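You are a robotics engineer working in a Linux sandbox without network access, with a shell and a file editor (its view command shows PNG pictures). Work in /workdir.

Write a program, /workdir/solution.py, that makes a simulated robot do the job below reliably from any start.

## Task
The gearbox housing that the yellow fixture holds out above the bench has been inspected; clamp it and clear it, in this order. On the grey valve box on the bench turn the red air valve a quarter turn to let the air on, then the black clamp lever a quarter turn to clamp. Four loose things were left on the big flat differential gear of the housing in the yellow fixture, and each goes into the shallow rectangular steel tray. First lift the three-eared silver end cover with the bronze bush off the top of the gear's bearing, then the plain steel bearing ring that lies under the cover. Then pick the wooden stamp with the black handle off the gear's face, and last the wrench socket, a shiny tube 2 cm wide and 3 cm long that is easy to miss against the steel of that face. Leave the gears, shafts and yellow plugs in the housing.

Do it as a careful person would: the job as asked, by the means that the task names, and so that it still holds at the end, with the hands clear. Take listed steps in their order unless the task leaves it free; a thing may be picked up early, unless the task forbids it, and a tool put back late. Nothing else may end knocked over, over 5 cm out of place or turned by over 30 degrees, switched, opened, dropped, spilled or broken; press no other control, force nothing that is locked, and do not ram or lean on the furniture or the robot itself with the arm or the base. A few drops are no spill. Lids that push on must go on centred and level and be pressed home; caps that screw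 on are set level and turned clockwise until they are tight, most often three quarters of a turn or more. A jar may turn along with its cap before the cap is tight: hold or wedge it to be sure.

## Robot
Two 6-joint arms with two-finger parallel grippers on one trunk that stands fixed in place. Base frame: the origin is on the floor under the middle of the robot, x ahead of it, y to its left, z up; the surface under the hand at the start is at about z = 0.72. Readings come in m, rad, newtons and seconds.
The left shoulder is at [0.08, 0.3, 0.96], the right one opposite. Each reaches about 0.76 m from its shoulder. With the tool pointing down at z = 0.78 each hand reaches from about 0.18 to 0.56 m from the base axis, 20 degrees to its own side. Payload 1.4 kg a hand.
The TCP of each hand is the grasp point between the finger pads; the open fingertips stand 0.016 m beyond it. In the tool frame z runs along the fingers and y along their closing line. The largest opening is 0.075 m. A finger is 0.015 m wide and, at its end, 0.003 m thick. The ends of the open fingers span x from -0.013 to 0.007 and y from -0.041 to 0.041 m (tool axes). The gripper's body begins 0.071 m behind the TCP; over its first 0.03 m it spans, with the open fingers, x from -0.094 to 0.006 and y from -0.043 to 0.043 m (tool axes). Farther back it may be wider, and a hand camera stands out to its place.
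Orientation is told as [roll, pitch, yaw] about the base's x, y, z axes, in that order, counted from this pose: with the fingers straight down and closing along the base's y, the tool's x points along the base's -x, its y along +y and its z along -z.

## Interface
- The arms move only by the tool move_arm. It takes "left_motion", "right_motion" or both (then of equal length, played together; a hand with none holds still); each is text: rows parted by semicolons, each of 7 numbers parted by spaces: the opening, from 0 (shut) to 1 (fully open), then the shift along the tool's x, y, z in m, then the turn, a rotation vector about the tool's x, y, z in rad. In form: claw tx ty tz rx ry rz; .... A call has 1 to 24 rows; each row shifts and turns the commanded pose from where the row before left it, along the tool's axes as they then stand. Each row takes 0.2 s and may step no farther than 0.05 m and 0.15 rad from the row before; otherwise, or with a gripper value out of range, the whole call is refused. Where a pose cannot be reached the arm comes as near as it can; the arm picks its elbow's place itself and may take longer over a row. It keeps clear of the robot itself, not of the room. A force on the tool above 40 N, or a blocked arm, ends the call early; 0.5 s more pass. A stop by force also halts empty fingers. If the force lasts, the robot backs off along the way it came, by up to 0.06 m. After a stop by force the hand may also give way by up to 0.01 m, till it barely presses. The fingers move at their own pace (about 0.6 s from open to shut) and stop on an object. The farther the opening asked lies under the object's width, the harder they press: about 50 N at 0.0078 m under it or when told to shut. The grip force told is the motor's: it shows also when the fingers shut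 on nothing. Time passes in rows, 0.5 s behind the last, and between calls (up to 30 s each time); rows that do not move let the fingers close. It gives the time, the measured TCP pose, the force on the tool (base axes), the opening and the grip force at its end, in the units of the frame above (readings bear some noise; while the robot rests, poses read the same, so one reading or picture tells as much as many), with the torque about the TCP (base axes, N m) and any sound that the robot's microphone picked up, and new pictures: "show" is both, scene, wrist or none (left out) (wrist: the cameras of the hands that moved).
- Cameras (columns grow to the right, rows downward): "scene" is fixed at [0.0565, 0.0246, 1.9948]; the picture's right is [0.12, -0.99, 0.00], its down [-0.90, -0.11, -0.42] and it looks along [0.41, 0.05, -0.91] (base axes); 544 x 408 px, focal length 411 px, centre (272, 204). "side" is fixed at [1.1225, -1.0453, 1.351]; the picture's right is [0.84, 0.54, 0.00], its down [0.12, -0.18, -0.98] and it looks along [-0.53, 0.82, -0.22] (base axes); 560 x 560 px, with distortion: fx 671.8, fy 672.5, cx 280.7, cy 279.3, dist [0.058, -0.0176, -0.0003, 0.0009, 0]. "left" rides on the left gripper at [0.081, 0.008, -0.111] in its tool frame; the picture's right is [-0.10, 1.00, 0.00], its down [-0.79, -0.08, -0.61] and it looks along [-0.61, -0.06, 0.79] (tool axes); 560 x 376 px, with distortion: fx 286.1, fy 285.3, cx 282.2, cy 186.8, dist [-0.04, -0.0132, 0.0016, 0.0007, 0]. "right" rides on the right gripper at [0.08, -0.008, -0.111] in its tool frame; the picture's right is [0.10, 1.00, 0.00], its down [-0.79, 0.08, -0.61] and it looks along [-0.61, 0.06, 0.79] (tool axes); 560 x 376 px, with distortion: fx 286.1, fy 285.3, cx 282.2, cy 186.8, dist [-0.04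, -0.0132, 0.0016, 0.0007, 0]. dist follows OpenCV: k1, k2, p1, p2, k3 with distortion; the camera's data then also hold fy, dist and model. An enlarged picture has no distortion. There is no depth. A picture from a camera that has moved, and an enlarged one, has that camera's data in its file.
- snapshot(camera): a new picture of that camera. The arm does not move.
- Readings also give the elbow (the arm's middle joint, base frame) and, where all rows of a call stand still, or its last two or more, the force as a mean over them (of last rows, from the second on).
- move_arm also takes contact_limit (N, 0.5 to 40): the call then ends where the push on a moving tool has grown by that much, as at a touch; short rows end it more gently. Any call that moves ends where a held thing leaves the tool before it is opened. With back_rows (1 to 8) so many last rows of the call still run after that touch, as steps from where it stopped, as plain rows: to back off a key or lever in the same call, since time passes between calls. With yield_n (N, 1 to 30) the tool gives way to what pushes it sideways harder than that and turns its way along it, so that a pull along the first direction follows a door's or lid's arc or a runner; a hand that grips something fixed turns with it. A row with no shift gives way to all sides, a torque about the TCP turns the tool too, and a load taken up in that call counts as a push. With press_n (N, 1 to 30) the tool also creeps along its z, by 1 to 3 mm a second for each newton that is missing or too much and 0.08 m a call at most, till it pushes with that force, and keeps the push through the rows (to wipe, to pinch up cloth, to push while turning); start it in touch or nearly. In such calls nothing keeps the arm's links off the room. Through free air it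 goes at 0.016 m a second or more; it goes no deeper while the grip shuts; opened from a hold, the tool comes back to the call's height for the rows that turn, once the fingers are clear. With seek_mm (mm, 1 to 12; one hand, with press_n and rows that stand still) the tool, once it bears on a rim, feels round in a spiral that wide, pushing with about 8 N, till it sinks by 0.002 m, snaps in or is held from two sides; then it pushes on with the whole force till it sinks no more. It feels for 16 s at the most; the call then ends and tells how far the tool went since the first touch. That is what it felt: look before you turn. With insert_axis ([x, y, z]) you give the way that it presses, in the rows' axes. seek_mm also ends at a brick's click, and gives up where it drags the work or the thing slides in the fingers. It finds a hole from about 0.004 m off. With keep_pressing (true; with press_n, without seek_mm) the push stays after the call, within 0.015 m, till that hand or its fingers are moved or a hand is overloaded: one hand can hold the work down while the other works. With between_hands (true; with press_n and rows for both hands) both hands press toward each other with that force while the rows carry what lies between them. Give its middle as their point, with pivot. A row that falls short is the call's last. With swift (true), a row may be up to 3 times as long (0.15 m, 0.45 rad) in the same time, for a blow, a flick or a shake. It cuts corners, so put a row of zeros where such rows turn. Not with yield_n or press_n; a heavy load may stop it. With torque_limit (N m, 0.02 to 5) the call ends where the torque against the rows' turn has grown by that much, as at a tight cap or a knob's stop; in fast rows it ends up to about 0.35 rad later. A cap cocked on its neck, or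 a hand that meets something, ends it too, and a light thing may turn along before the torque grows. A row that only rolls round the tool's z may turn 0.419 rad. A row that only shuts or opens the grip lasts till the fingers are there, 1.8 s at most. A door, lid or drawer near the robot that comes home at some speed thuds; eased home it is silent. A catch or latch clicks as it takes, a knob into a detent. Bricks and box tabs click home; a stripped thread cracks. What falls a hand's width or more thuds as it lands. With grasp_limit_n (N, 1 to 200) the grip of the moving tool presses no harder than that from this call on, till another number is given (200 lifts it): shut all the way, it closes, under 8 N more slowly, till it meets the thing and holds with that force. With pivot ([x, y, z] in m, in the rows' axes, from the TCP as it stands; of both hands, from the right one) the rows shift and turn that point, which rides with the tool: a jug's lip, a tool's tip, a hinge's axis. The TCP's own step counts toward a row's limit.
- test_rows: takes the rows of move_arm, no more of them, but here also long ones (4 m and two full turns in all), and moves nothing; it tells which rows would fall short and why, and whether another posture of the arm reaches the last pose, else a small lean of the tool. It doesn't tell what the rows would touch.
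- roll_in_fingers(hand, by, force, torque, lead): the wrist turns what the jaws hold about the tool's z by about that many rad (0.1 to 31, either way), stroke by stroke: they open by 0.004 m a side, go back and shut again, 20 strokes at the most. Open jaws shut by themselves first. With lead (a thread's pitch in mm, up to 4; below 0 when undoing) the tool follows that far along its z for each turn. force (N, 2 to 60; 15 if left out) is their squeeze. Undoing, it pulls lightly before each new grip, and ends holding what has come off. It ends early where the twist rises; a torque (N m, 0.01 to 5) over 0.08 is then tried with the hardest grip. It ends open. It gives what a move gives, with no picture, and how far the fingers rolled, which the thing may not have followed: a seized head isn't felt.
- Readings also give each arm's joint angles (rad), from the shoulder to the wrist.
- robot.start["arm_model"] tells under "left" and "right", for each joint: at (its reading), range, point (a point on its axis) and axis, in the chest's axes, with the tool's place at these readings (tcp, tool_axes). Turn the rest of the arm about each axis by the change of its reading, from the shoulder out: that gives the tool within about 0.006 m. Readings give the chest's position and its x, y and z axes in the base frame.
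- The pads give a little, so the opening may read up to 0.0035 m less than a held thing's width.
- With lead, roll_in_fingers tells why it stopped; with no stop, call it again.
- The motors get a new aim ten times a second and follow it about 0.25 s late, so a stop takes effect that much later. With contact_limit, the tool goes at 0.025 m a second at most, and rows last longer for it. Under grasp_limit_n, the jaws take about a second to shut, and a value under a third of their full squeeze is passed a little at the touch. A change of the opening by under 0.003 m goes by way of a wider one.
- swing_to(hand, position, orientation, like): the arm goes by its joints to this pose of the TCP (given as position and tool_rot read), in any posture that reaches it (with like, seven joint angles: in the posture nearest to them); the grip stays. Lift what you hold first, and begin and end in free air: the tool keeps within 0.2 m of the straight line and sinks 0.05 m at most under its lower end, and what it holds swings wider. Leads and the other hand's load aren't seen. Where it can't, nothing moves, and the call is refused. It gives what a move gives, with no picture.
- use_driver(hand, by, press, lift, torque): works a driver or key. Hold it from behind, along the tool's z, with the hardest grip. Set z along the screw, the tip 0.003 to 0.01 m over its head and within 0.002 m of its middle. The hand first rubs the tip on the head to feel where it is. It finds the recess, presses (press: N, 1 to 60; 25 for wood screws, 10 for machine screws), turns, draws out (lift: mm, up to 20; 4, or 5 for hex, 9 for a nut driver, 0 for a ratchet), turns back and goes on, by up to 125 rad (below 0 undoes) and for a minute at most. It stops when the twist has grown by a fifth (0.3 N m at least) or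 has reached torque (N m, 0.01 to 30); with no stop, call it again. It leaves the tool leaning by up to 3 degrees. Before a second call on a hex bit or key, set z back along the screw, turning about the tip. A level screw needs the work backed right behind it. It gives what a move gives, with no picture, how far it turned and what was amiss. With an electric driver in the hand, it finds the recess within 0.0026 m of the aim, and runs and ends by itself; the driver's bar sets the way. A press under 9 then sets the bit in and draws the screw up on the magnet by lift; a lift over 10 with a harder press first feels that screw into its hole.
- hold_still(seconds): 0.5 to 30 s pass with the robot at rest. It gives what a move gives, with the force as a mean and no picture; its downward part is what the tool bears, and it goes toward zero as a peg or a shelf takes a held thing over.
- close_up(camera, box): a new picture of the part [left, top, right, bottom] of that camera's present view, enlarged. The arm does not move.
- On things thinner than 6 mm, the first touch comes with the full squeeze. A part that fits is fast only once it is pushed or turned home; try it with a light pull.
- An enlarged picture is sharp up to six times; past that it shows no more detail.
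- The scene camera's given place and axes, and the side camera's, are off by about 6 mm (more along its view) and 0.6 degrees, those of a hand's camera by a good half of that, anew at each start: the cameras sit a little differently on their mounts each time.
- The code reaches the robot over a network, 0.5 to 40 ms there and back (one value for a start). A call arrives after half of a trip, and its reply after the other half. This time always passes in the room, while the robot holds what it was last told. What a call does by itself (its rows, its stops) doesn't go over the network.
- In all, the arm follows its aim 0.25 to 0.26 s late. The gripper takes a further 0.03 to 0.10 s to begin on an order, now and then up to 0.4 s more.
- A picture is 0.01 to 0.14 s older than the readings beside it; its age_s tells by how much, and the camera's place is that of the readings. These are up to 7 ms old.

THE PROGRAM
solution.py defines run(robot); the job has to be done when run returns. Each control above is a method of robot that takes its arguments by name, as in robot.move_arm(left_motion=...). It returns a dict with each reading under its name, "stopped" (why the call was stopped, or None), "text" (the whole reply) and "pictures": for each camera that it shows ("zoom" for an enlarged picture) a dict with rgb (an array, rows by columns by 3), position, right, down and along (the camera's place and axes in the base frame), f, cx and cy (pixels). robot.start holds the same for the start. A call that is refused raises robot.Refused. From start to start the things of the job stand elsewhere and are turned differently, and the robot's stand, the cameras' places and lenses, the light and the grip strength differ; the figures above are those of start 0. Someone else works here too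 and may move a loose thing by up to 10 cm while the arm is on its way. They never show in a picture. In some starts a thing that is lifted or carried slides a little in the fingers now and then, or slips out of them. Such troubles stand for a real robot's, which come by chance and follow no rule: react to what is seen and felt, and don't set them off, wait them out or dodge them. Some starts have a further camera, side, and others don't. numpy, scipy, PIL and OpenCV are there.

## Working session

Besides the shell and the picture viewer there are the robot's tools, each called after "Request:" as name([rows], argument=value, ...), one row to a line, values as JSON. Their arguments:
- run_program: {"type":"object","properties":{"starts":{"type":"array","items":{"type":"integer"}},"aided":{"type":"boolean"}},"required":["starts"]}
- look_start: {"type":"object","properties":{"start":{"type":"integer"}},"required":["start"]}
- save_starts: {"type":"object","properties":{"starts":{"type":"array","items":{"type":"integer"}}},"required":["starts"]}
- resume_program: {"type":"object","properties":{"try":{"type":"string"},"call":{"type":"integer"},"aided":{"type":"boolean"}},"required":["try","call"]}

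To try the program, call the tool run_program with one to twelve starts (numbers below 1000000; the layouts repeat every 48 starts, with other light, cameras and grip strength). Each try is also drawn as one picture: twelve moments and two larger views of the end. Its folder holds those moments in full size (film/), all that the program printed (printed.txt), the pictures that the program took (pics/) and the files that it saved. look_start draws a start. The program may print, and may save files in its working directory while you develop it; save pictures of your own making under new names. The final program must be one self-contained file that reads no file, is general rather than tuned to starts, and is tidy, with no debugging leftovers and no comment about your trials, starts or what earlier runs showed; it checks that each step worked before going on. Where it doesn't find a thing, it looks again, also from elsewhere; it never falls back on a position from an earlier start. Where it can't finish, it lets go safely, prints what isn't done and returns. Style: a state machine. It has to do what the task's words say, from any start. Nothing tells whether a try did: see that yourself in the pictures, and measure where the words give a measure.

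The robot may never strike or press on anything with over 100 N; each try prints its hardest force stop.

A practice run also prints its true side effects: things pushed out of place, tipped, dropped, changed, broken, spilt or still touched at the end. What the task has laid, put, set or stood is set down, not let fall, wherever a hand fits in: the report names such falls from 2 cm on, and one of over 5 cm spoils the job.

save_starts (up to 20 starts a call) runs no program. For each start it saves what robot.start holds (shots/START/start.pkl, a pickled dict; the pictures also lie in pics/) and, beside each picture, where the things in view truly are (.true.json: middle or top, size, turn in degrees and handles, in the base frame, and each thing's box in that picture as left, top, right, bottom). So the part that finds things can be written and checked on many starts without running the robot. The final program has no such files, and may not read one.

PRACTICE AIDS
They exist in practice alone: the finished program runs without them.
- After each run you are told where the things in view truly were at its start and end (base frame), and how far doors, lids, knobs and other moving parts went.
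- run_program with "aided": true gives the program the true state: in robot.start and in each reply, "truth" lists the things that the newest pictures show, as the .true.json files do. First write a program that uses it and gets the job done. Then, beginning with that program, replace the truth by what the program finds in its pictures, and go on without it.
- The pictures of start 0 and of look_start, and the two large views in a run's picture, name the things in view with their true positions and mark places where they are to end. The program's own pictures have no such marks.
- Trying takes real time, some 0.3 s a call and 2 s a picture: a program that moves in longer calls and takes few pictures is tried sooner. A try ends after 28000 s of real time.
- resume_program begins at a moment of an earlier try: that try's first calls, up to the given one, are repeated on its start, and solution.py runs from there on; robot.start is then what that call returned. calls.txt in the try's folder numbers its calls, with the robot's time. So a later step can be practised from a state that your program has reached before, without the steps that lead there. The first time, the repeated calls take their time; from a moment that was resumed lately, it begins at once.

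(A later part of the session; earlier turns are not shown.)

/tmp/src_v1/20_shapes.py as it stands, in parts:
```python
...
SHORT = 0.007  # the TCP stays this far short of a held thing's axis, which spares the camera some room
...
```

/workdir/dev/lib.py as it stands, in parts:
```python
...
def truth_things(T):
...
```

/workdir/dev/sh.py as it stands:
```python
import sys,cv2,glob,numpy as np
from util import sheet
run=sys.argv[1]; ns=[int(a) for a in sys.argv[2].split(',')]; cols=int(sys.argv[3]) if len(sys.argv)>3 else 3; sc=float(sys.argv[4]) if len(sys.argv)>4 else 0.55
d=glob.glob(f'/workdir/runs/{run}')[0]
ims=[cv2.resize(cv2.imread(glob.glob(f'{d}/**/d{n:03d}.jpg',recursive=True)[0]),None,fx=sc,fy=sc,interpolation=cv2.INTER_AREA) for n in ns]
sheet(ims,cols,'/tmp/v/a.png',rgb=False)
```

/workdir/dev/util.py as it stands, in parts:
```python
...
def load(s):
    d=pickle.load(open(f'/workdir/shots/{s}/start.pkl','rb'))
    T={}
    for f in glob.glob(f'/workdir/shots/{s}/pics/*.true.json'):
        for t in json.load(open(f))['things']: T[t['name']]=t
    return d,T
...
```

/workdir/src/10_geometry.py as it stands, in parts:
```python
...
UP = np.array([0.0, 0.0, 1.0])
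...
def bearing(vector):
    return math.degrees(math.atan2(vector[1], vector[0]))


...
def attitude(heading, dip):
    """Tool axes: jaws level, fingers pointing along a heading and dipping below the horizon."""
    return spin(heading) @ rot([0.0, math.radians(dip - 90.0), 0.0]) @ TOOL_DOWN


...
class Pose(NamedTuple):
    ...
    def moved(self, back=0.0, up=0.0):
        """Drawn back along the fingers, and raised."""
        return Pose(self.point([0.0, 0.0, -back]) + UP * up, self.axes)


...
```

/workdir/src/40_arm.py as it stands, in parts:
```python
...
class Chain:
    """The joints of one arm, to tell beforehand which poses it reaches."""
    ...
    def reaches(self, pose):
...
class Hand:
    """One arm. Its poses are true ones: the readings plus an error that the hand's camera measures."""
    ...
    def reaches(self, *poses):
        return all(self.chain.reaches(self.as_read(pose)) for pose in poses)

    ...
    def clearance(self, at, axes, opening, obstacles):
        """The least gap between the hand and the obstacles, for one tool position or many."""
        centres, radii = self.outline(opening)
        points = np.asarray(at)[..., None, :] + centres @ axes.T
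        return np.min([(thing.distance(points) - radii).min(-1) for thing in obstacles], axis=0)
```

```bash
cd /workdir; sed -n '14,200p' runs/018_start15/log.txt | cut -c1-170 | sed 's/  */ /g'; cd dev; ls ../runs/018_start15/d*.jpg | tail -1
```

```text
[ 0.0] seek other7 [] at [675.1 299.5] yaw 0 moved [ 75.1 299.5] e 0.31 t 0.66
[ 0.0] seek other7 [2] at [674.1 301.3] yaw 0 moved [-0.9 1.8] e 0.46 t 0.60
[ 0.0] seek other32 [3] at [674. 302.9] yaw -0 moved [-0.1 1.7] e 0.80 t 0.00
[ 0.0] seek steel drip tray [] at [365.2 36.4] yaw 16 moved [-54.8 36.4] e 0.60 t 0.00
[ 0.0] STATE turn_lever end cover real 7
[ 6.0] jaws 0.0 0.0 F [1.1 0.5 0.4]
[ 8.0] move [ 546. -162.7 890. ] dip 62 miss [ 1.7 3. -1.6] lag [ 1.7 2.8 -1.6] w 0.0 elbow 1.333
[ 8.0] register levers 4 (0.035, 10) e 0.78 offset [-7.9 1.8 1.3] change [-7.9 1.8 1.3] twist [ 0.8 -0.3 -0.3]
[ 11.4] move [ 590.2 -119.8 843.4] dip 46 miss [-4.7 -0.8 -6.4] lag [-3. 2. -8.2] w 0.0 elbow 1.452
[ 12.4] move [ 590.2 -119.8 843.4] dip 46 miss [ 0.5 -0.9 0.5] lag [-2.5 1. -7.7] w 0.0 elbow 1.468
[ 14.5] move [ 590.2 -119.8 793.4] dip 46 miss [ 0.4 0.1 -0.1] lag [-2.1 1.1 -7.8] w 0.0 elbow 1.515
[ 15.7] move [ 598.8 -124.1 793.4] dip 46 miss [ 3.3 -2.5 2.7] lag [ 1.2 -1.5 -5.2] w 0.0 elbow 1.48
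[ 16.8] move [ 603.4 -125.6 793.4] dip 46 miss [0. 0.2 1.6] lag [ 1.2 -1.2 -3.6] w 0.0 elbow 1.436
[ 17.9] move [ 612.9 -127. 793.4] dip 46 miss [ 8.4 -0.8 1.8] lag [ 9.6 -2. -1.8] w 0.0 elbow 1.393
[ 19.1] move [ 614.5 -127. 793.4] dip 46 miss [ 2.5 -0.3 1.6] lag [12.2 -2.4 -0.2] w 0.0 elbow 1.365
[ 20.2] move [ 620.9 -126.6 793.4] dip 46 miss [-0.5 -1.3 1.8] lag [11.7 -3.7 1.6] w 0.0 elbow 1.312
[ 21.3] move [ 630.2 -124.4 793.4] dip 46 miss [ 2.3 -1. 1.6] lag [14. -4.7 3.2] w 0.0 elbow 1.253
[ 22.5] move [ 637.5 -121. 793.4] dip 46 miss [-3.1 0.3 1. ] lag [10.9 -4.3 4.1] w 0.0 elbow 1.176
[ 23.6] move [ 647.7 -113.2 793.4] dip 46 miss [-2. 4.8 0.4] lag [8.9 0.4 4.5] w 0.0 elbow 1.079
[ 24.8] move [ 652.8 -107. 793.4] dip 46 miss [-0.7 6.2 -0.1] lag [8.2 6.7 4.4] w 0.0 elbow 1.014
[ 25.9] move [ 655.3 -102.9 793.4] dip 46 miss [-1.1 4.9 -0.5] lag [ 7.1 11.6 3.9] w 0.0 elbow 0.97
[ 27.0] move [658. -97.1 793.4] dip 46 miss [-1.5 3.1 -0.5] lag [ 5.6 14.7 3.4] w 0.0 elbow 0.925
[ 28.2] heard heard: click
[ 28.2] move [660.1 -89.4 793.4] dip 46 miss [-2.4 1.9 -0.7] lag [ 3.3 16.6 2.7] w 0.0 elbow 0.881
[ 29.1] move [660.6 -86.2 793.4] dip 46 miss [-1.7 4.7 -0.5] lag [ 1.6 21.3 2.1] w 0.0 elbow 0.85
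[ 30.1] move [660.6 -86.2 793.4] dip 46 miss [-1.6 4.2 -0.9] lag [-0. 25.5 1.2] w 0.0 elbow 0.829
[ 31.0] move [660.6 -86.2 793.4] dip 46 miss [-2.2 4. -0.8] lag [-2.2 29.5 0.4] w 0.0 elbow 0.841
[ 32.5] move [662.8 -90.2 794.2] dip 46 miss [-0.7 3. 1.5] lag [-0.7 3. 1.5] w 0.0 elbow 0.852
[ 34.5] move [ 546. -162.7 890. ] dip 62 miss [ 0.5 -3.2 5.1] lag [ 0.5 -3.2 5.1] w 0.0 elbow 1.265
[ 34.5] TRUTH red air valve [646. -80. 794.] None None
[ 34.5] register levers 5 (0.008, 2) e 0.80 offset [-8.7 4.5 0.4] change [-0.8 2.7 -0.8] twist [ 0.7 -0.2 -0.6]
[ 34.5] seek other2 [6] at [623.2 -77.6] yaw -1 moved [0. 0.] e 0.62 t 1.00
[ 34.5] STATE turn_lever end cover real 41
[ 38.1] move [ 648. -172.2 844.5] dip 54 miss [ 0.5 2.9 -9.8] lag [ 1. -0.3 -4.6] w 0.0 elbow 0.812
[ 39.4] move [ 648. -172.2 844.5] dip 54 miss [-1.5 0.8 -1.3] lag [-0.5 0.6 -5.9] w 0.0 elbow 0.806
[ 40.4] move [ 648. -172.2 844.5] dip 54 miss [-1.4 -0.4 -1.2] lag [-1.9 0.2 -7.2] w 0.0 elbow 0.81
[ 42.5] move [ 648. -172.2 794.5] dip 54 miss [-0.7 -0.8 -3.9] lag [ -2.6 -0.5 -11.1] w 0.0 elbow 0.899
[ 43.6] move [ 653.9 -179.9 794.5] dip 54 miss [ 3. -3.1 3.4] lag [ 0.3 -3.6 -7.7] w 0.0 elbow 0.871
[ 44.8] move [ 656.2 -184.1 794.5] dip 54 miss [-0.4 -0.8 2.5] lag [-0.1 -4.4 -5.2] w 0.0 elbow 0.836
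[ 45.9] move [ 659.4 -193.2 794.5] dip 54 miss [ 1.6 -8.4 1. ] lag [ 1.5 -12.8 -4.3] w 0.0 elbow 0.822
[ 47.1] move [ 659.8 -194.7 794.5] dip 54 miss [ 0.9 -7.6 -1.9] lag [ 2.4 -20.4 -6.2] w 0.0 elbow 0.803
[ 48.2] move [ 660.1 -196.3 794.5] dip 54 miss [-0.1 -8.1 -2.5] lag [ 2.3 -28.5 -8.7] w 0.0 elbow 0.801
[ 49.4] move [ 660.3 -197.9 794.5] dip 54 miss [-0.1 -8.8 -2.9] lag [ 2.2 -37.3 -11.7] w 0.0 elbow 0.803
[ 50.5] move [ 660.5 -199.5 794.5] dip 54 miss [-0.4 -9.4 -2.2] lag [ 1.8 -46.7 -13.9] w 0.0 elbow 0.806
[ 51.6] move [ 660.5 -199.5 794.5] dip 54 miss [-0.5 -8.4 -2.2] lag [ 1.3 -55.1 -16.1] w 0.0 elbow 0.815
[ 52.8] move [ 660.6 -201.1 794.5] dip 54 miss [-11.6 50.2 -4.3] lag [-10.3 -4.9 -20.4] w 0.0 elbow 0.815
[ 54.1] move [ 672.3 -251.3 798.8] dip 52 miss [-1.6 0.1 1.8] lag [-1.6 0.1 1.8] w 0.0 elbow 0.82
[ 56.2] move [ 546. -162.7 890. ] dip 62 miss [-3.5 5.2 4.8] lag [-3.5 5.2 4.8] w 0.0 elbow 1.25
[ 56.2] TRUTH black clamp lever [ 637. -219. 794.] None None
[ 56.2] register levers 7 (0.008, 2) e 0.82 offset [-7.7 2.6 0.5] change [ 1. -1.9 0.1] twist [ 1.3 -0. -0.2]
[ 56.2] seek other2 [8] at [ 622.2 -202.6] yaw -61 moved [0. 0.] e 0.51 t 0.75
[ 56.2] STATE turn_lever end cover real 69
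[ 59.7] move [ 660.7 -205.1 844.5] dip 54 miss [ 5.2 -6.4 -13.1] lag [ 2. -1.1 -7.6] w 0.0 elbow 0.789
[ 60.9] move [ 660.7 -205.1 844.5] dip 54 miss [-1.2 -1.4 1.6] lag [ 0.8 -2.5 -6. ] w 0.0 elbow 0.723
[ 61.8] move [ 660.7 -205.1 844.5] dip 54 miss [-1. 0.1 2.3] lag [-0.2 -2.4 -3.7] w 0.0 elbow 0.717
[ 62.7] move [ 660.7 -205.1 844.5] dip 54 miss [0.2 0.1 4.9] lag [ 0.1 -2.2 1.2] w 0.0 elbow 0.728
[ 64.7] move [ 660.7 -205.1 794.5] dip 54 miss [ -1.3 1.1 -10.5] lag [-1.2 -1.1 -9.3] w 0.0 elbow 0.845
[ 65.8] move [ 659. -216.2 794.5] dip 54 miss [-1.1 0.2 0.1] lag [-2.4 -0.9 -9.2] w 0.0 elbow 0.874
[ 66.9] move [ 655.5 -225.2 794.5] dip 54 miss [-7.5 -6.7 2.3] lag [-9.9 -7.6 -6.8] w 0.0 elbow 0.918
[ 68.1] move [ 654.7 -226.6 794.5] dip 54 miss [-3.2 -4.2 1. ] lag [-13.1 -11.8 -5.8] w 0.0 elbow 0.946
[ 69.2] move [ 652.2 -230.6 794.5] dip 54 miss [-0.2 -0.1 -0.6] lag [-13.3 -11.9 -6.4] w 0.0 elbow 0.97
[ 70.3] heard heard: click
[ 70.3] move [ 645.8 -237.8 794.5] dip 54 miss [-1.6 -0.5 -1.3] lag [-14.9 -12.3 -7.7] w 0.0 elbow 1.03
[ 71.5] move [ 639.4 -242.7 794.5] dip 54 miss [-5.7 0.8 -3.8] lag [-20.6 -11.6 -11.5] w 0.0 elbow 1.093
[ 72.6] move [ 635.2 -245.1 794.5] dip 54 miss [-7.9 1.1 -6.3] lag [-28.4 -10.5 -17.8] w 0.0 elbow 1.161
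[ 73.8] move [ 632.3 -246.4 794.5] dip 54 miss [-9.5 -0.2 -6. ] lag [-37.9 -10.7 -23.8] w 0.0 elbow 1.162
[ 74.9] move [ 632.3 -246.4 794.5] dip 54 miss [-7.9 0.6 -5.8] lag [-45.8 -10. -29.6] w 0.0 elbow 1.171
[ 76.0] move [ 632.3 -246.4 794.5] dip 54 miss [-7.4 0.3 -5.5] lag [-53.2 -9.7 -35. ] w 0.0 elbow 1.173
[ 77.2] move [ 632.3 -246.4 794.5] dip 54 miss [-6.4 0.3 -6.3] lag [-59.5 -9.3 -41.3] w 0.0 elbow 1.168
[ 78.3] move [ 632.3 -246.4 794.5] dip 54 miss [-6.2 0.4 -6. ] lag [-65.7 -8.9 -47.3] w 0.0 elbow 1.162
[ 81.5] move [ 638.5 -246.9 800.5] dip 53 miss [-3.2 -1.4 -2.6] lag [-3.2 -1.4 -2.6] w 0.0 elbow 1.159
[ 83.4] move [ 546. -162.7 890. ] dip 62 miss [-1.1 1.8 5.4] lag [-1.1 1.8 5.4] w 0.0 elbow 1.279
[ 83.4] TRUTH black clamp lever [ 630. -221. 794.] None None
[ 83.4] register levers 9 (0.008, 2) e 0.82 offset [-7.6 3.6 0.5] change [ 0.1 1. -0. ] twist [ 1.3 -0.1 -0.3]
[ 83.4] seek other2 [10] at [ 622.2 -202.6] yaw -92 moved [0. 0.] e 0.58 t 0.79
[ 83.4] STATE leave_levers end cover real 88
[ 88.7] move [ 272.8 -529.6 980.1] dip 80 miss [ 0.9 -5.3 -8.5] lag [-0.1 -3.6 -3.2] w 75.1 elbow 1.63
[ 88.7] STATE view_gear end cover real 90
[ 92.7] move [ 444.1 300.8 1270. ] dip 30 miss [-0.5 -0.2 -2.9] lag [-0.5 -0.2 -2.9] w 69.2 elbow 0.717
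[ 92.7] seek bearing end cover [11] at [676.3 299.1] yaw 0 moved [ 2.2 -2.2] e 0.56 t 0.55
[ 92.7] seek inspection stamp [12] at [605. 262.4] yaw -60 moved [-69.2 -38.8] e 0.57 t 0.39
[ 92.7] seek inspection stamp [13] at [604.9 262.4] yaw -60 moved [-0. -0.] e 0.57 t 0.39
[ 92.7] register gear 14 (0.03, 11) e 0.36 offset [-2.2 10.2 -9.3] change [-2.2 10.2 -9.3] twist [1.5 4.2 1.7]
[ 92.7] STATE approach end cover real 98
[ 92.7] plan_grip [ 669.8 301.4 1234.6] heading -20 dip 9 gap 7.8 local 
[104.0] move [ 586.3 332. 1268.7] dip 9 miss [4.8 0.8 0.9] lag [ 4.4 0.5 -2.1] w 69.2 elbow 1.014
[104.0] register gear 15 (0.012, 4) e 0.45 offset [ 5.8 6.2 -14.5] change [ 8. -4.1 -5.2] twist [ 3.1 3.5 -0. ]
[104.0] seek bearing end cover [16] at [674.1 300. ] yaw 0 moved [-2.2 1. ] e 0.32 t 0.64
[107.1] move [ 621.3 319.4 1250.4] dip 9 miss [-1. -1.6 -0.9] lag [ 3.3 -1.2 -3. ] w 69.2 elbow 0.925
[107.1] register gear 17 (0.008, 2.5) e 0.30 offset [ 3.3 11.3 -15.5] change [-2.5 5.1 -1. ] twist [ 3.2 4.3 -0.8]
[107.1] seek bearing end cover [18] at [675.2 301.9] yaw 0 moved [1. 1.8] e 0.28 t 0.54
[110.4] move [ 642.7 313.7 1242. ] dip 9 miss [ 0.6 0.1 -0. ] lag [ 4. -1.1 -3.1] w 69.2 elbow 0.857
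[110.4] register gear 19 (0.004, 1) e 0.29 offset [ 1.5 10.3 -16.8] change [-1.8 -1. -1.4] twist [ 3.9 4.5 -1.1]
[110.4] seek bearing end cover [20] at [673.8 302.4] yaw 0 moved [-1.4 0.5] e 0.31 t 0.14
[110.4] STATE take end cover real 117
[113.3] move [ 650.6 310.9 1238.4] dip 9 miss [-1.5 -0.4 -1. ] lag [ 2.5 -1.5 -4. ] w 69.2 elbow 0.801
[114.7] move [ 667.3 304.8 1234.6] dip 9 miss [-0.7 0.4 -1.5] lag [ 1.9 -1. -5.5] w 69.2 elbow 0.698
[116.0] jaws 0.0 0.0497 F [-2.5 0.8 0.3]
[117.7] move [ 665.2 305.5 1263.4] dip 7 miss [-4.3 1.3 24.4] lag [-3.4 0.4 19.2] w 49.6 elbow 0.473
[119.2] move [ 665.2 305.5 1263.4] dip 7 miss [-2.3 -0. 7.7] lag [-5.7 0.4 26.9] w 49.5 elbow 0.422
[120.4] move [ 665.2 305.5 1263.4] dip 7 miss [-1.5 -0. -0.6] lag [-7.2 0.3 26.3] w 49.5 elbow 0.382
[123.1] move [ 444.1 300.8 1270. ] dip 30 miss [ 9. 0.3 -17.4] lag [1.8 0.7 9. ] w 49.5 elbow 0.693
[123.1] STATE carry end cover real 129
[126.0] move [414.1 300.7 950. ] dip 58 miss [ 1.6 -1. -6.9] lag [ 3.4 -0.3 2.1] w 49.5 elbow 2.012
[126.0] TRUTH bearing end cover [405. 301. 941.] -77.0 [0.892, 0.99]
[126.0] seek steel drip tray [] at [365.3 36.5] yaw 16 moved [0.1 0.1] e 0.61 t 0.00
[129.0] move [350.6 50.1 870. ] dip 62 miss [ 1.3 -7.1 6.6] lag [ 4.7 -7.4 8.7] w 49.5 elbow 2.053
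[129.0] TRUTH bearing end cover [347. 73. 850.] -121.0 [0.798, 0.902]
[129.0] register tray 21 (0.035, 10) e 0.52 offset [-6.2 14.1 -1.8] change [-6.2 14.1 -1.8] twist [-1.1 4.1 1.5]
[129.0] STATE lay_down end cover real 138
[129.0] plan_place [388.1 2.9 744.6] heading 2 dip 36 gap 8.8 local [ 12.5 -38.6 24.6]
[134.3] move [388.1 2.9 824.6] dip 36 miss [ 1.5 -0.6 3.1] lag [ 6.2 -7.8 11.6] w 49.5 elbow 2.082
[134.3] TRUTH bearing end cover [397. 2. 805.] -71.0 [0.771, 0.839]
[134.3] register tray 22 (0.012, 4) e 0.71 offset [-10.1 18.2 -3.7] change [-3.9 4.1 -1.9] twist [-2. 2.3 3.8]
[137.2] move [388.1 2.9 804.6] dip 36 miss [-0.1 0.8 -2.8] lag [ 6.1 -6.9 8.6] w 49.5 elbow 2.061
[138.4] move [388.1 2.9 794. ] dip 36 miss [-0.5 2.2 -1.6] lag [ 5.6 -4.8 7.1] w 49.5 elbow 2.061
[139.9] move [388.1 2.9 766. ] dip 36 miss [-1. -0. -1.5] lag [ 4.7 -4.8 5.6] w 49.5 elbow 2.073
[141.4] move [388.1 2.9 744.6] dip 36 miss [-1.2 -0.1 -6.7] lag [-1.2 -0.1 -6.7] w 49.7 elbow 2.068
[142.8] jaws 0.9200000000000002 0.0687 F [-1.8 2. 3.4]
[144.7] move [380. 2.6 785.5] dip 36 miss [-2.1 0.2 4.1] lag [-2.1 0.2 4.1] w 68.7 elbow 2.077
[147.7] move [350.6 50.1 870. ] dip 62 miss [ 2.1 -0.2 -3.5] lag [-0.1 -0.1 0.6] w 68.7 elbow 2.0
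[147.7] TRUTH bearing end cover [406. -4. 734.] -66.0 [0.724, 0.744]
[147.7] register tray 23 (0.012, 3) e 0.66 offset [-6.7 14.1 -2.7] change [ 3.4 -4.1 1. ] twist [-0.9 4. 1.5]
[147.7] seek bearing end cover [24] at [397.9 -1.2] yaw 22 moved [ 4.1 -4.4] e 0.48 t 0.83
[147.7] STATE view_gear bearing ring real 156
[154.0] move [ 444.1 300.8 1270. ] dip 30 miss [-0. -0.4 -2.5] lag [-0.2 -0.4 -1.9] w 74.8 elbow 0.744
[154.0] seek bearing outer ring [25] at [674.3 302. ] yaw 0 moved [0.2 0.7] e 0.51 t 0.00
[154.0] seek inspection stamp [26] at [605. 262.5] yaw -60 moved [-69.1 -38.8] e 0.57 t 0.39
[154.0] seek inspection stamp [27] at [605. 262.5] yaw -60 moved [ 0. -0.] e 0.57 t 0.39
[154.0] register gear 28 (0.008, 2) e 0.30 offset [ 2.5 13.7 -13.4] change [1. 3.4 3.5] twist [2.3 3.5 1.2]
[154.0] seek socket [29, 30] at [609.6 345.7] yaw 0 moved [0.5 5.4] e 0.18 t 0.00
[154.0] STATE approach bearing ring real 165
[154.0] plan_grip [ 669.3 306.8 1210.4] heading -44 dip 3 gap 0.7 local 
[166.1] move [ 604.4 369. 1235.1] dip 3 miss [2.5 2. 2. ] lag [2.2 1.5 0.2] w 74.8 elbow 0.962
[166.1] register gear 31 (0.012, 4) e 0.23 offset [ 8.2 5.7 -11. ] change [ 5.8 -8. 2.3] twist [ 1.8 3. -1. ]
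[166.1] seek bearing outer ring [32] at [674. 303.5] yaw 0 moved [-0.4 1.6] e 0.62 t 0.00
[169.1] move [ 632.9 342.9 1221. ] dip 3 miss [ 2.9 -0.8 -2.7] lag [ 5.2 0.8 -2.6] w 74.8 elbow 0.92
[169.1] register gear 33 (0.008, 2.5) e 0.18 offset [ 8.1 5.4 -17.7] change [-0.1 -0.3 -6.7] twist [ 0.6 4.3 -1.2]
[169.1] seek bearing outer ring [34] at [680.8 299.2] yaw 0 moved [ 6.8 -4.3] e 0.11 t 0.00
[169.1] TROUBLE the bearing ring is not where it was
[169.1] END real 179
../runs/018_start15/d034.jpg
```

```bash
cd /workdir/dev; python sh.py 018_start15 15,19,31,33 2 0.8
```

```text
(no output)
```

View /tmp/v/a.png

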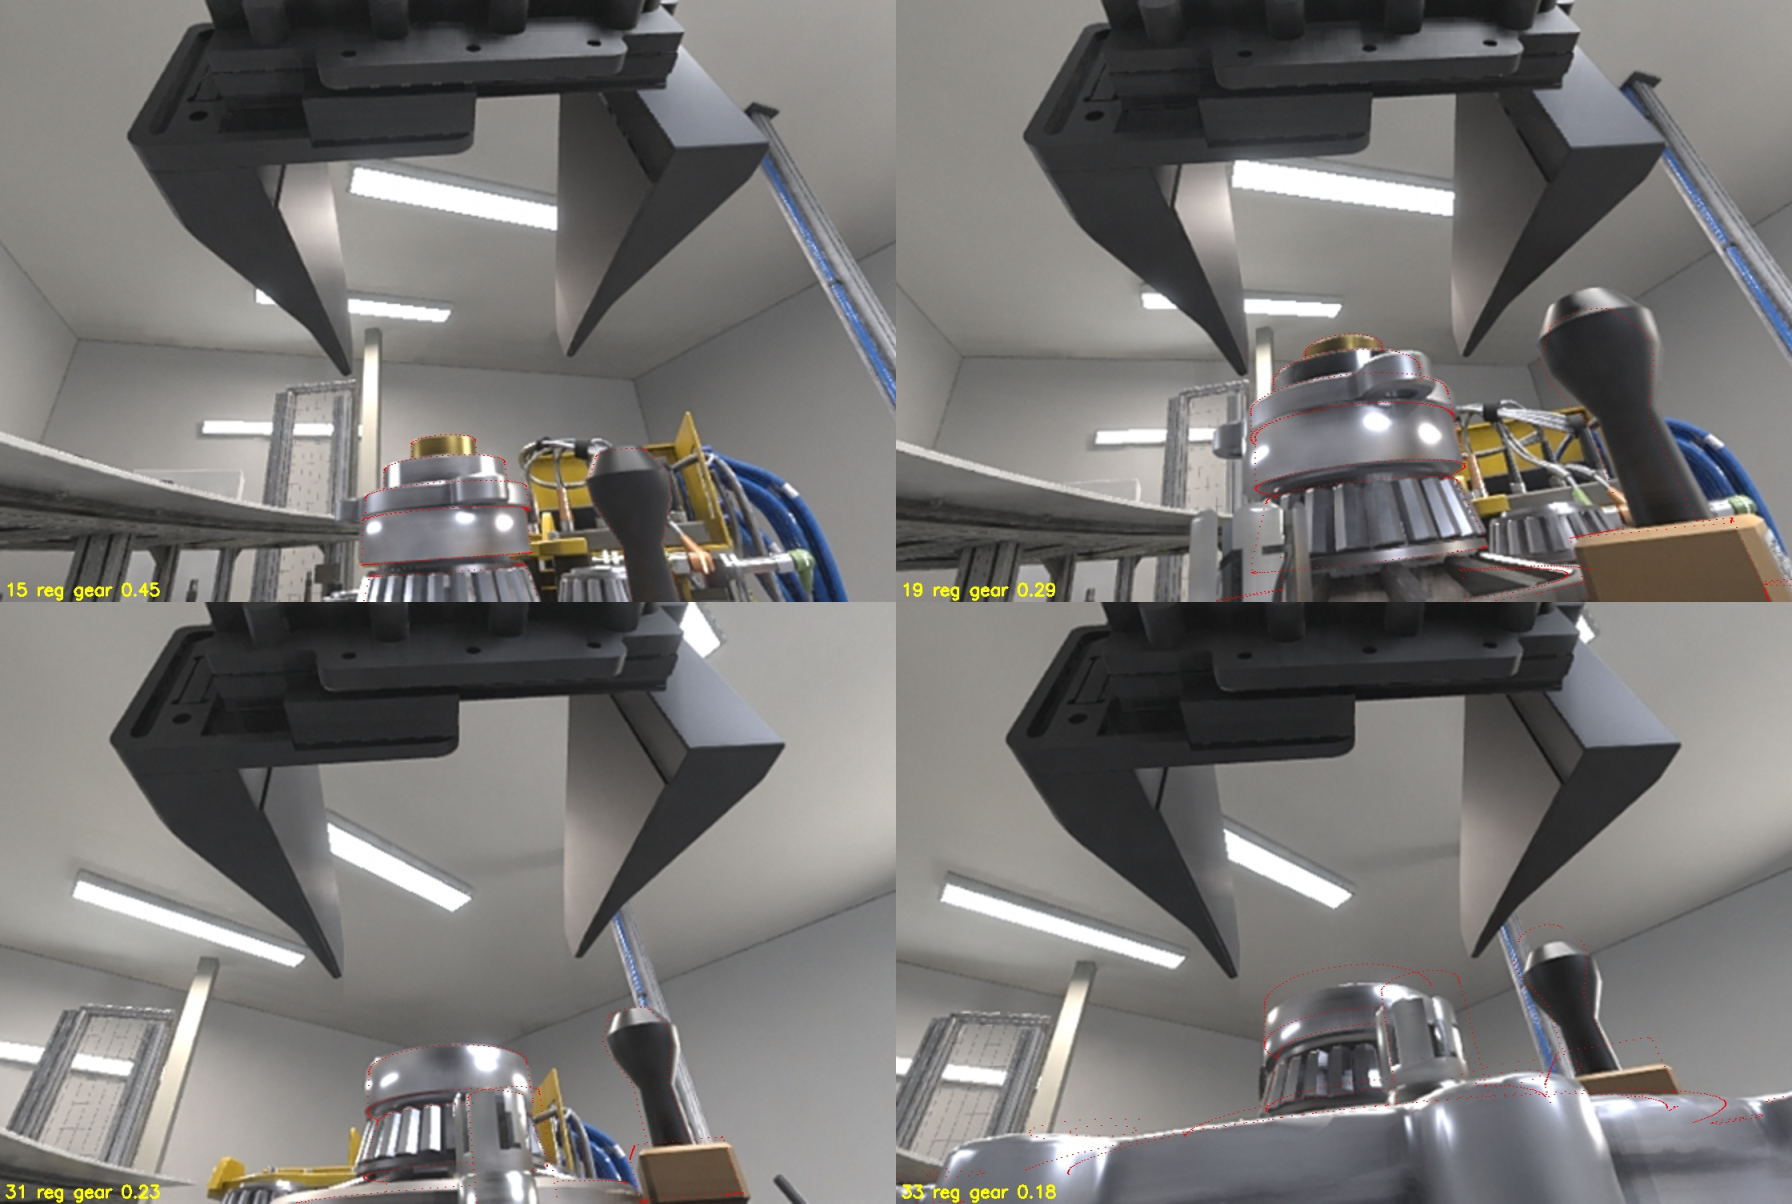

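```bash
cd /workdir/dev; cat > g1.py <<'E'
from lib import *
import sys
class R: pass
for s,side in ((15,'left'),(0,'left'),(19,'right')):
    d,T=load(s); print(s, d['arm_model'][side]['range'])
    th=truth_things(T); h=Hand.__new__(Hand); h.outward=1 if side=='left' else -1; h.chain=Chain(d,side)
    for name,hold,op,obs in (('cover',0.0165,0.069,('gear','ring','stamp','socket')),('ring',0.011,0.075,('gear','stamp','socket')),('stamp',0.052,0.05,('gear','socket')),('socket',0.02,0.042,('gear',))):
        if s==0 and name!='ring': continue
        m=th[name].at+UP*hold; st=bearing(m-h.chain.shoulder); row=[]
        for sw in range(-60,61,6):
            out=[]
            for lim in (0.3,0.42):
                h.chain.low[2]=lim
                ok=[dip for dip in range(-6,46,1) if h.chain.reaches(Pose(m,attitude(st+sw,dip)).moved(back=SHORT))]
                out.append(max(ok) if ok else None)
            if out[0] is None: continue
            p=Pose(m,attitude(st+sw,out[0]-1)).moved(back=SHORT)
            g=[1000*h.clearance(np.array([p.moved(b).at for b in (0,.015,.03,.05)]),p.axes,op,[th[o]]).min() for o in obs]
            row.append('%d:%s/%s %s%.0f'%(st+sw,out[0],out[1],obs[int(np.argmin(g))][:2],min(g)))
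        print(' ',name,' | '.join(row))
E
python g1.py
```

```text
15 [[-2.58309, 3.01942], [-1.53589, 2.05949], [0.0, 0.0], [0.03491, 3.05433], [-1.53589, 1.53589], [0.03491, 3.10669], [-2.05949, 2.05949]]
  cover -48:-5/-6 ge-17 | -42:-1/-2 ge-11 | -36:2/1 ge-16 | -30:5/4 ge-13 | -24:7/6 ge-1 | -18:8/8 ge4 | -12:10/9 ge1 | -6:10/10 ge-1 | 0:11/10 ge1 | 5:10/10 ge-1 | 11:10/9 ge2 | 17:8/8 ge-6 | 23:7/6 ge-5 | 29:5/4 ge0 | 35:2/1 ge-13 | 41:-1/-2 ge-22 | 47:-5/-6 ge-30
  ring -54:-4/-5 ge-11 | -48:-1/-1 ge-7 | -42:3/2 ge-2 | -36:6/6 ge-9 | -30:9/8 ge-6 | -24:11/11 st-4 | -18:13/12 st-3 | -12:14/13 st-4 | -6:15/14 ge-11 | 0:15/14 ge-11 | 5:15/14 ge-10 | 11:14/13 st-5 | 17:13/12 st-7 | 23:11/10 st-7 | 29:9/8 st-8 | 35:6/6 st-8 | 41:3/2 ge-17 | 47:-1/-1 ge-24 | 53:-4/-5 ge-29
  stamp -64:3/3 ge-1 | -58:7/7 ge13 | -52:11/10 ge23 | -46:14/14 ge22 | -40:17/17 ge22 | -34:20/19 ge23 | -28:22/21 ge24 | -22:23/23 ge25 | -16:25/24 ge27 | -10:25/25 ge29 | -4:25/25 ge32 | 1:25/25 ge34 | 7:25/24 ge36 | 13:23/23 ge36 | 19:22/21 ge37 | 25:20/19 ge38 | 31:17/17 ge39 | 37:14/14 ge38 | 43:11/11 ge38 | 49:7/7 ge38 | 55:3/3 ge35
  socket -55:6/6 ge5 | -49:11/10 ge5 | -43:15/14 ge6 | -37:19/18 ge8 | -31:22/21 ge9 | -25:25/24 ge7 | -19:27/26 ge5 | -13:28/28 ge3 | -7:29/29 ge3 | -1:30/29 ge3 | 4:30/29 ge3 | 10:30/29 ge3 | 16:29/29 ge3 | 22:28/27 ge3 | 28:26/26 ge3 | 34:24/24 ge3 | 40:22/21 ge3 | 46:18/18 ge4 | 52:15/14 ge4 | 58:10/10 ge5 | 64:6/5 ge5
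0 [[-2.58309, 3.01942], [-1.53589, 2.05949], [0.0, 0.0], [0.03491, 3.05433], [-1.53589, 1.53589], [0.03491, 3.10669], [-2.05949, 2.05949]]
  ring -65:1/1 ge-15 | -59:4/4 ge-11 | -53:8/7 ge2 | -47:11/11 ge8 | -41:14/14 ge4 | -35:17/16 ge3 | -29:19/19 st2 | -23:21/20 st-4 | -17:22/21 st-3 | -11:22/22 st-2 | -5:23/22 st1 | 0:22/22 st2 | 6:22/21 st3 | 12:21/20 st4 | 18:19/19 st1 | 24:17/17 st-1 | 30:15/14 st-4 | 36:12/11 st-7 | 42:8/8 ge-14 | 48:5/4 ge-16 | 54:1/1 ge-21
19 [[-2.58309, 3.01942], [-1.53589, 2.05949], [0.0, 0.0], [0.03491, 3.05433], [-1.53589, 1.53589], [0.03491, 3.10669], [-2.05949, 2.05949]]
  cover -58:-5/-6 ge-17 | -52:-2/-2 ge-20 | -46:1/1 ge-15 | -40:5/4 ge-8 | -34:7/7 ge-8 | -28:10/9 ge1 | -22:12/11 ri10 | -16:13/13 ge9 | -10:14/14 ge9 | -4:15/14 ri10 | 1:15/14 ri10 | 7:15/14 ri10 | 13:14/13 ge8 | 19:12/12 ge3 | 25:11/10 ge1 | 31:8/8 ge-6 | 37:6/5 ge-11 | 43:3/2 ge-17 | 49:0/-1 ge-24 | 55:-4/-4 ge-36
  ring -58:-2/-2 ge-13 | -52:2/1 ge-10 | -46:5/4 ge-14 | -40:8/8 st-7 | -34:11/11 st-9 | -28:14/13 st-5 | -22:16/15 st-2 | -16:17/17 st-1 | -10:18/18 st0 | -4:19/18 st2 | 1:19/18 st1 | 7:18/18 st0 | 13:18/17 st-3 | 19:16/16 ge-8 | 25:15/14 ge-11 | 31:12/12 ge-18 | 37:10/9 ge-23 | 43:6/6 ge-32 | 49:3/3 ge-39 | 55:0/-1 ge-46 | 61:-4/-4 ge-58
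  stamp -55:8/8 ge28 | -49:13/12 ge31 | -43:17/16 ge33 | -37:20/20 ge36 | -31:23/23 ge36 | -25:25/25 ge37 | -19:27/27 ge38 | -13:28/28 ge38 | -7:29/29 ge37 | -1:30/29 ge36 | 4:30/29 ge35 | 10:30/29 ge35 | 16:29/28 ge32 | 22:28/27 ge30 | 28:26/26 ge28 | 34:24/23 ge26 | 40:21/21 ge24 | 46:18/17 ge23 | 52:14/14 ge16 | 58:10/9 ge2 | 64:5/5 ge-13
  socket -51:4/3 ge6 | -45:7/7 ge5 | -39:11/11 ge5 | -33:15/14 ge4 | -27:18/17 ge4 | -21:20/20 ge4 | -15:22/22 ge3 | -9:24/23 ge3 | -3:25/24 ge3 | 2:25/25 ge3 | 8:25/25 ge3 | 14:25/25 ge3 | 20:24/24 ge1 | 26:23/23 ge-5 | 32:21/21 ge-14 | 38:19/19 ge-23 | 44:16/16 ge-35 | 50:13/12 ge-47 | 56:9/8 ge-56 | 62:5/5 ge-61 | 68:1/1 ge-59
```

```bash
cd /workdir; ls; cat mk.sh; cat src/10_geometry.py src/20_shapes.py
```

```text
__pycache__
dev
mk.sh
pics
runs
shots
solution.py
src
start0
#!/bin/sh
cd /workdir
if [ "$1" = final ]; then cat src/*.py > solution.py; else cat src/*.py dev/debug.py > solution.py; fi
python -m py_compile solution.py && wc -l solution.py
import copy
import itertools
import math
import re
from typing import NamedTuple

import cv2
import numpy as np
from scipy.spatial.transform import Rotation

UP = np.array([0.0, 0.0, 1.0])
TOOL_DOWN = np.diag([-1.0, 1.0, -1.0])


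# ---------------------------------------------------------------- geometry

def rot(vector):
    return cv2.Rodrigues(np.asarray(vector, float))[0]


def rotvec(matrix):
    return Rotation.from_matrix(matrix).as_rotvec()


def level(angle):
    """The level unit vector at a heading in degrees."""
    return np.array([math.cos(math.radians(angle)), math.sin(math.radians(angle)), 0.0])


def bearing(vector):
    return math.degrees(math.atan2(vector[1], vector[0]))


def wrap(angle):
    return (angle + 180.0) % 360.0 - 180.0


def spin(angle):
    return rot(UP * math.radians(angle))


def attitude(heading, dip):
    """Tool axes: jaws level, fingers pointing along a heading and dipping below the horizon."""
    return spin(heading) @ rot([0.0, math.radians(dip - 90.0), 0.0]) @ TOOL_DOWN


def dip_of(axes):
    return -math.degrees(math.asin(axes[2, 2]))


def squared(axes):
    """The rotation nearest to rounded axes."""
    u, _, vt = np.linalg.svd(axes)
    return u @ vt


class Pose(NamedTuple):
    at: np.ndarray
    axes: np.ndarray

    def point(self, local):
        return self.at + self.axes @ local

    def outward(self, local):
        return Pose(self.point(local.at), self.axes @ local.axes)

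    def inward(self, other):
        return Pose((other.at - self.at) @ self.axes, self.axes.T @ other.axes)

    def moved(self, back=0.0, up=0.0):
        """Drawn back along the fingers, and raised."""
        return Pose(self.point([0.0, 0.0, -back]) + UP * up, self.axes)


def sample_line(line, spacing):
    """Evenly spaced points of a polyline, each with a second point a little farther on."""
    run = np.r_[0, np.cumsum(np.linalg.norm(np.diff(line, axis=0), axis=1))]
    count = max(1, round(run[-1] / spacing))
    steps = (np.arange(count)[:, None] + 0.5) * run[-1] / count + [0.0, 3e-4]
    return np.stack([np.interp(steps, run, line[:, k]) for k in range(3)], -1)


class Solid:
    """An upright prism or cone, in millimetres: a rectangle grown by a radius that may taper from foot to top.

    `seen` names the edges that show in pictures: foot, top, sides."""

    def __init__(self, z, radius=0.0, half=(0, 0), at=(0, 0), seen='fts', tint=None, filled=True, turn=0, arc=(0, 360)):
        self.z, self.radius = np.broadcast_to(z, 2) / 1000.0, np.broadcast_to(radius, 2) / 1000.0
        self.half, self.at = np.array(half) / 1000.0, np.array(at) / 1000.0
        self.seen, self.tint, self.filled, self.axes = seen, tint, filled, spin(turn)[:2, :2]
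        angles = np.radians(np.linspace(*arc, 73) + 0.01)
        rays = np.stack([np.cos(angles), np.sin(angles)], 1)
        self.loops = [np.c_[(np.sign(rays) * self.half + radius * rays) @ self.axes.T + self.at, np.full(73, height)]
                      for radius, height in zip(self.radius, self.z)]
        self.middle = np.r_[self.at, self.z.mean()]

    def edges(self, eye, spacing):
        foot, top = self.loops
        shown = [line for line, key in zip(self.loops, 'ft') if key in self.seen]
        if 's' in self.seen:
            sight, middle = foot + top - 2 * eye, self.middle - eye
            spread = sight @ np.cross(middle, UP) / (sight @ middle)
            shown += [np.array([foot[i], top[i]]) for i in (spread.argmin(), spread.argmax())]
        return np.concatenate([sample_line(line, spacing) for line in shown])

    def distance(self, points):
        flat = np.abs((points[..., :2] - self.at) @ self.axes) - self.half
        x, y, z = flat[..., 0], flat[..., 1], points[..., 2]
        across = (np.hypot(np.maximum(x, 0), np.maximum(y, 0)) + np.minimum(np.maximum(x, y), 0)
                  - np.interp(z, self.z, self.radius))
        along = np.maximum(self.z[0] - z, z - self.z[1])
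        return np.hypot(np.maximum(across, 0), np.maximum(along, 0)) + np.minimum(np.maximum(across, along), 0)


class Wire:
    """An edge through given points, in millimetres."""
    seen, tint, filled, middle = True, None, False, np.zeros(3)

    def __init__(self, points):
        self.points = np.array(points) / 1000.0

    def edges(self, eye, spacing):
        return sample_line(self.points, spacing)


class Thing:
    """A shape standing upright somewhere; `at` is the origin of its solids."""

    def __init__(self, shape, at, yaw=0.0):
        self.shape, self.at, self.yaw = shape, np.array(at, float), float(yaw)

    def world(self, local):
        return self.at + np.asarray(local, float) @ spin(self.yaw).T

    def local(self, points):
        return (points - self.at) @ spin(self.yaw)

    def distance(self, points):
        local = self.local(points)
        return np.min([s.distance(local) for s in self.shape if s.filled] + [np.ones(local.shape[:-1])], axis=0)

    def hides(self, points, eye):
        sight = (eye - points) / np.linalg.norm(eye - points, axis=1, keepdims=True)
        rays = self.local(points[:, None] + sight[:, None] * np.geomspace(0.002, 0.13, 20)[:, None])
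        hidden = np.zeros(len(points), bool)
        for solid in self.shape:
            if solid.filled and solid.seen:
                near = np.abs(rays[..., 2] - solid.middle[2]) < np.ptp(solid.z) / 2
                hidden[np.nonzero(near)[0][solid.distance(rays[near]) < -0.0003]] = True
        return hidden

    def sketch(self, view, pixels):
        """Pairs of neighbouring points on the edges, with the tint and a spot inside the solid that each is on."""
        spacing = pixels * np.linalg.norm(self.at - view.eye) / view.f
        parts = [(solid, solid.edges(self.local(view.eye), spacing)) for solid in self.shape if solid.seen]
        return (self.world(np.concatenate([pairs for _, pairs in parts])),
                np.array([solid.tint for solid, pairs in parts for _ in pairs]),
                self.world(np.concatenate([0.6 * pairs[:, 0] + 0.4 * solid.middle for solid, pairs in parts])))


# ---------------------------------------------------------------- shapes, in millimetres

def mark(z, radius=0.0, half=(0, 0), at=(0, 0), **more):
    """An outline that shows in pictures and takes no room."""
    return Solid(z, radius, half, at, seen='t', filled=False, **more)


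BENCH_Z = 0.72
FACE_Z = 1.161
BOX_HEIGHT = 0.055
SEAT = 0.040

GEAR = [Solid((-30, 0), 92, seen='t'), mark(0, 82), Solid((-1, 9), (65, 62), seen='t'), mark(9, 55),
        Solid((17, 20), 35.5, seen='fs'), Solid((20, 36), (35.5, 31), seen='ts'), Solid((9, 40), 27, seen='s')]
BOLTS = [(78, 106), (4, 115), (-46, 105), (-93, 68), (-113, -32), (-92, -74), (-41, -122), (3, -158)]
HOUSING = ([Solid((-200, -2), 111, seen=''), Solid((-20, -2), 15, (12, 0), (-117, 9), seen='', turn=-4),
            mark(-2, 104, arc=(90, 215)), mark(-2, 7, at=(-130, 9)), mark(-2, 15, at=(-129, 9), arc=(85, 265)),
            Solid((-200, -2), 1, (110, 45), (10, -120), seen='', turn=-42),
            Solid((-30, 30), 31, at=(55, -114), seen=''), Solid((-30, 26), 31, at=(131, 12), seen='')]
           + [mark(-2, 4.5, at=bolt) for bolt in BOLTS]
           + [mark(-2, 9.5, at=bolt, arc=bearing(bolt) + np.array([-80, 80])) for bolt in BOLTS]
           + [Solid((-30, -2), 9.5, at=bolt, seen='') for bolt in BOLTS])
RING = [Solid((0, 16), 34.3)]
COVER = [Solid((0, 9), 35), Solid((9, 20), 27), Solid((20, 31), 14.7, tint='tan')]
STAMP = [Solid((0, 3.5), 0, (24, 12), seen='f'), Solid((3.5, 18), 1, (24, 12), tint='tan'),
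         Solid((18, 41), (7, 6.2), seen='s', tint='black'), Solid((41, 54), (6.2, 12.3), seen='s', tint='black'),
         Solid((54, 60), (12.3, 13), seen='s'), Solid((60, 68), (13, 8.3), seen='ts')]
SOCKET = [Solid((0, 28), 9.5)]
TRAY = [Solid((0, 25), 12, (73, 93), filled=False, seen='t'), mark(2, 6, (73, 93))]
VALVE_BOX = [Solid((-55, 0), 3, (66, 121), (25, -90)), mark(0, 0, (7.5, 40), (-31.5, -20)),
             mark(0, 0, (7.5, 45), (-31.5, -150)), Solid((-41, -11), 0, (0, 75), (-45.5, -90), filled=False)]


def lever(tint):
    return [Solid((0, 22), 10.5, seen='fs', tint=tint), Solid((14, 32), 2, (33.5, 3.5), (26, 0), tint=tint)]


FINGER_EDGES = [[(4.4, 41.2, 16.3), (4.4, 45, -8.7), (4.4, 61, -46.7)], [(4.4, 37.3, 13.3), (4.4, 42, -54.5)],
                [(1.4, 38.5, 17.3), (-1.6, 38, 16.5), (-7.6, 38, 14.3), (-19.6, 38.5, 2.3), (-32.8, 39, -12.7),
                 (-48, 40.4, -29)], [(4.4, 45, -61.2), (4.4, 60, -60.9)]]
OPEN_FINGERS = [Wire(np.array(edge) * [1, side, 1]) for edge in FINGER_EDGES for side in (1, -1)]
FINGER_SECTIONS = [(15, -8, 3.5), (8, -14, 4.5), (0, -21, 6), (-9, -29, 7.5), (-20, -39, 12), (-32, -50, 17),
                   (-46, -62, 23.5), (-60, -70, 23.5)]  # place along the finger, upper edge, thickness
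FULL_OPENING = 0.075
SHORT = 0.007  # the TCP stays this far short of a held thing's axis, which spares the camera some room
BLACK_PIVOT = np.array([0.0, -0.125, 0.0])
TRAY_FLOOR = 0.004
TRAY_WALLS = [Solid((0, 25), 1, half, at, seen='') for side in (1, -1)
              for half, at in (((2, 104), (82 * side, 0)), ((84, 2), (0, 102 * side)))]
SHOULDERS = Thing([Solid((820, 905), 10, (125, 420), (50, 0), seen='')], np.zeros(3))
```

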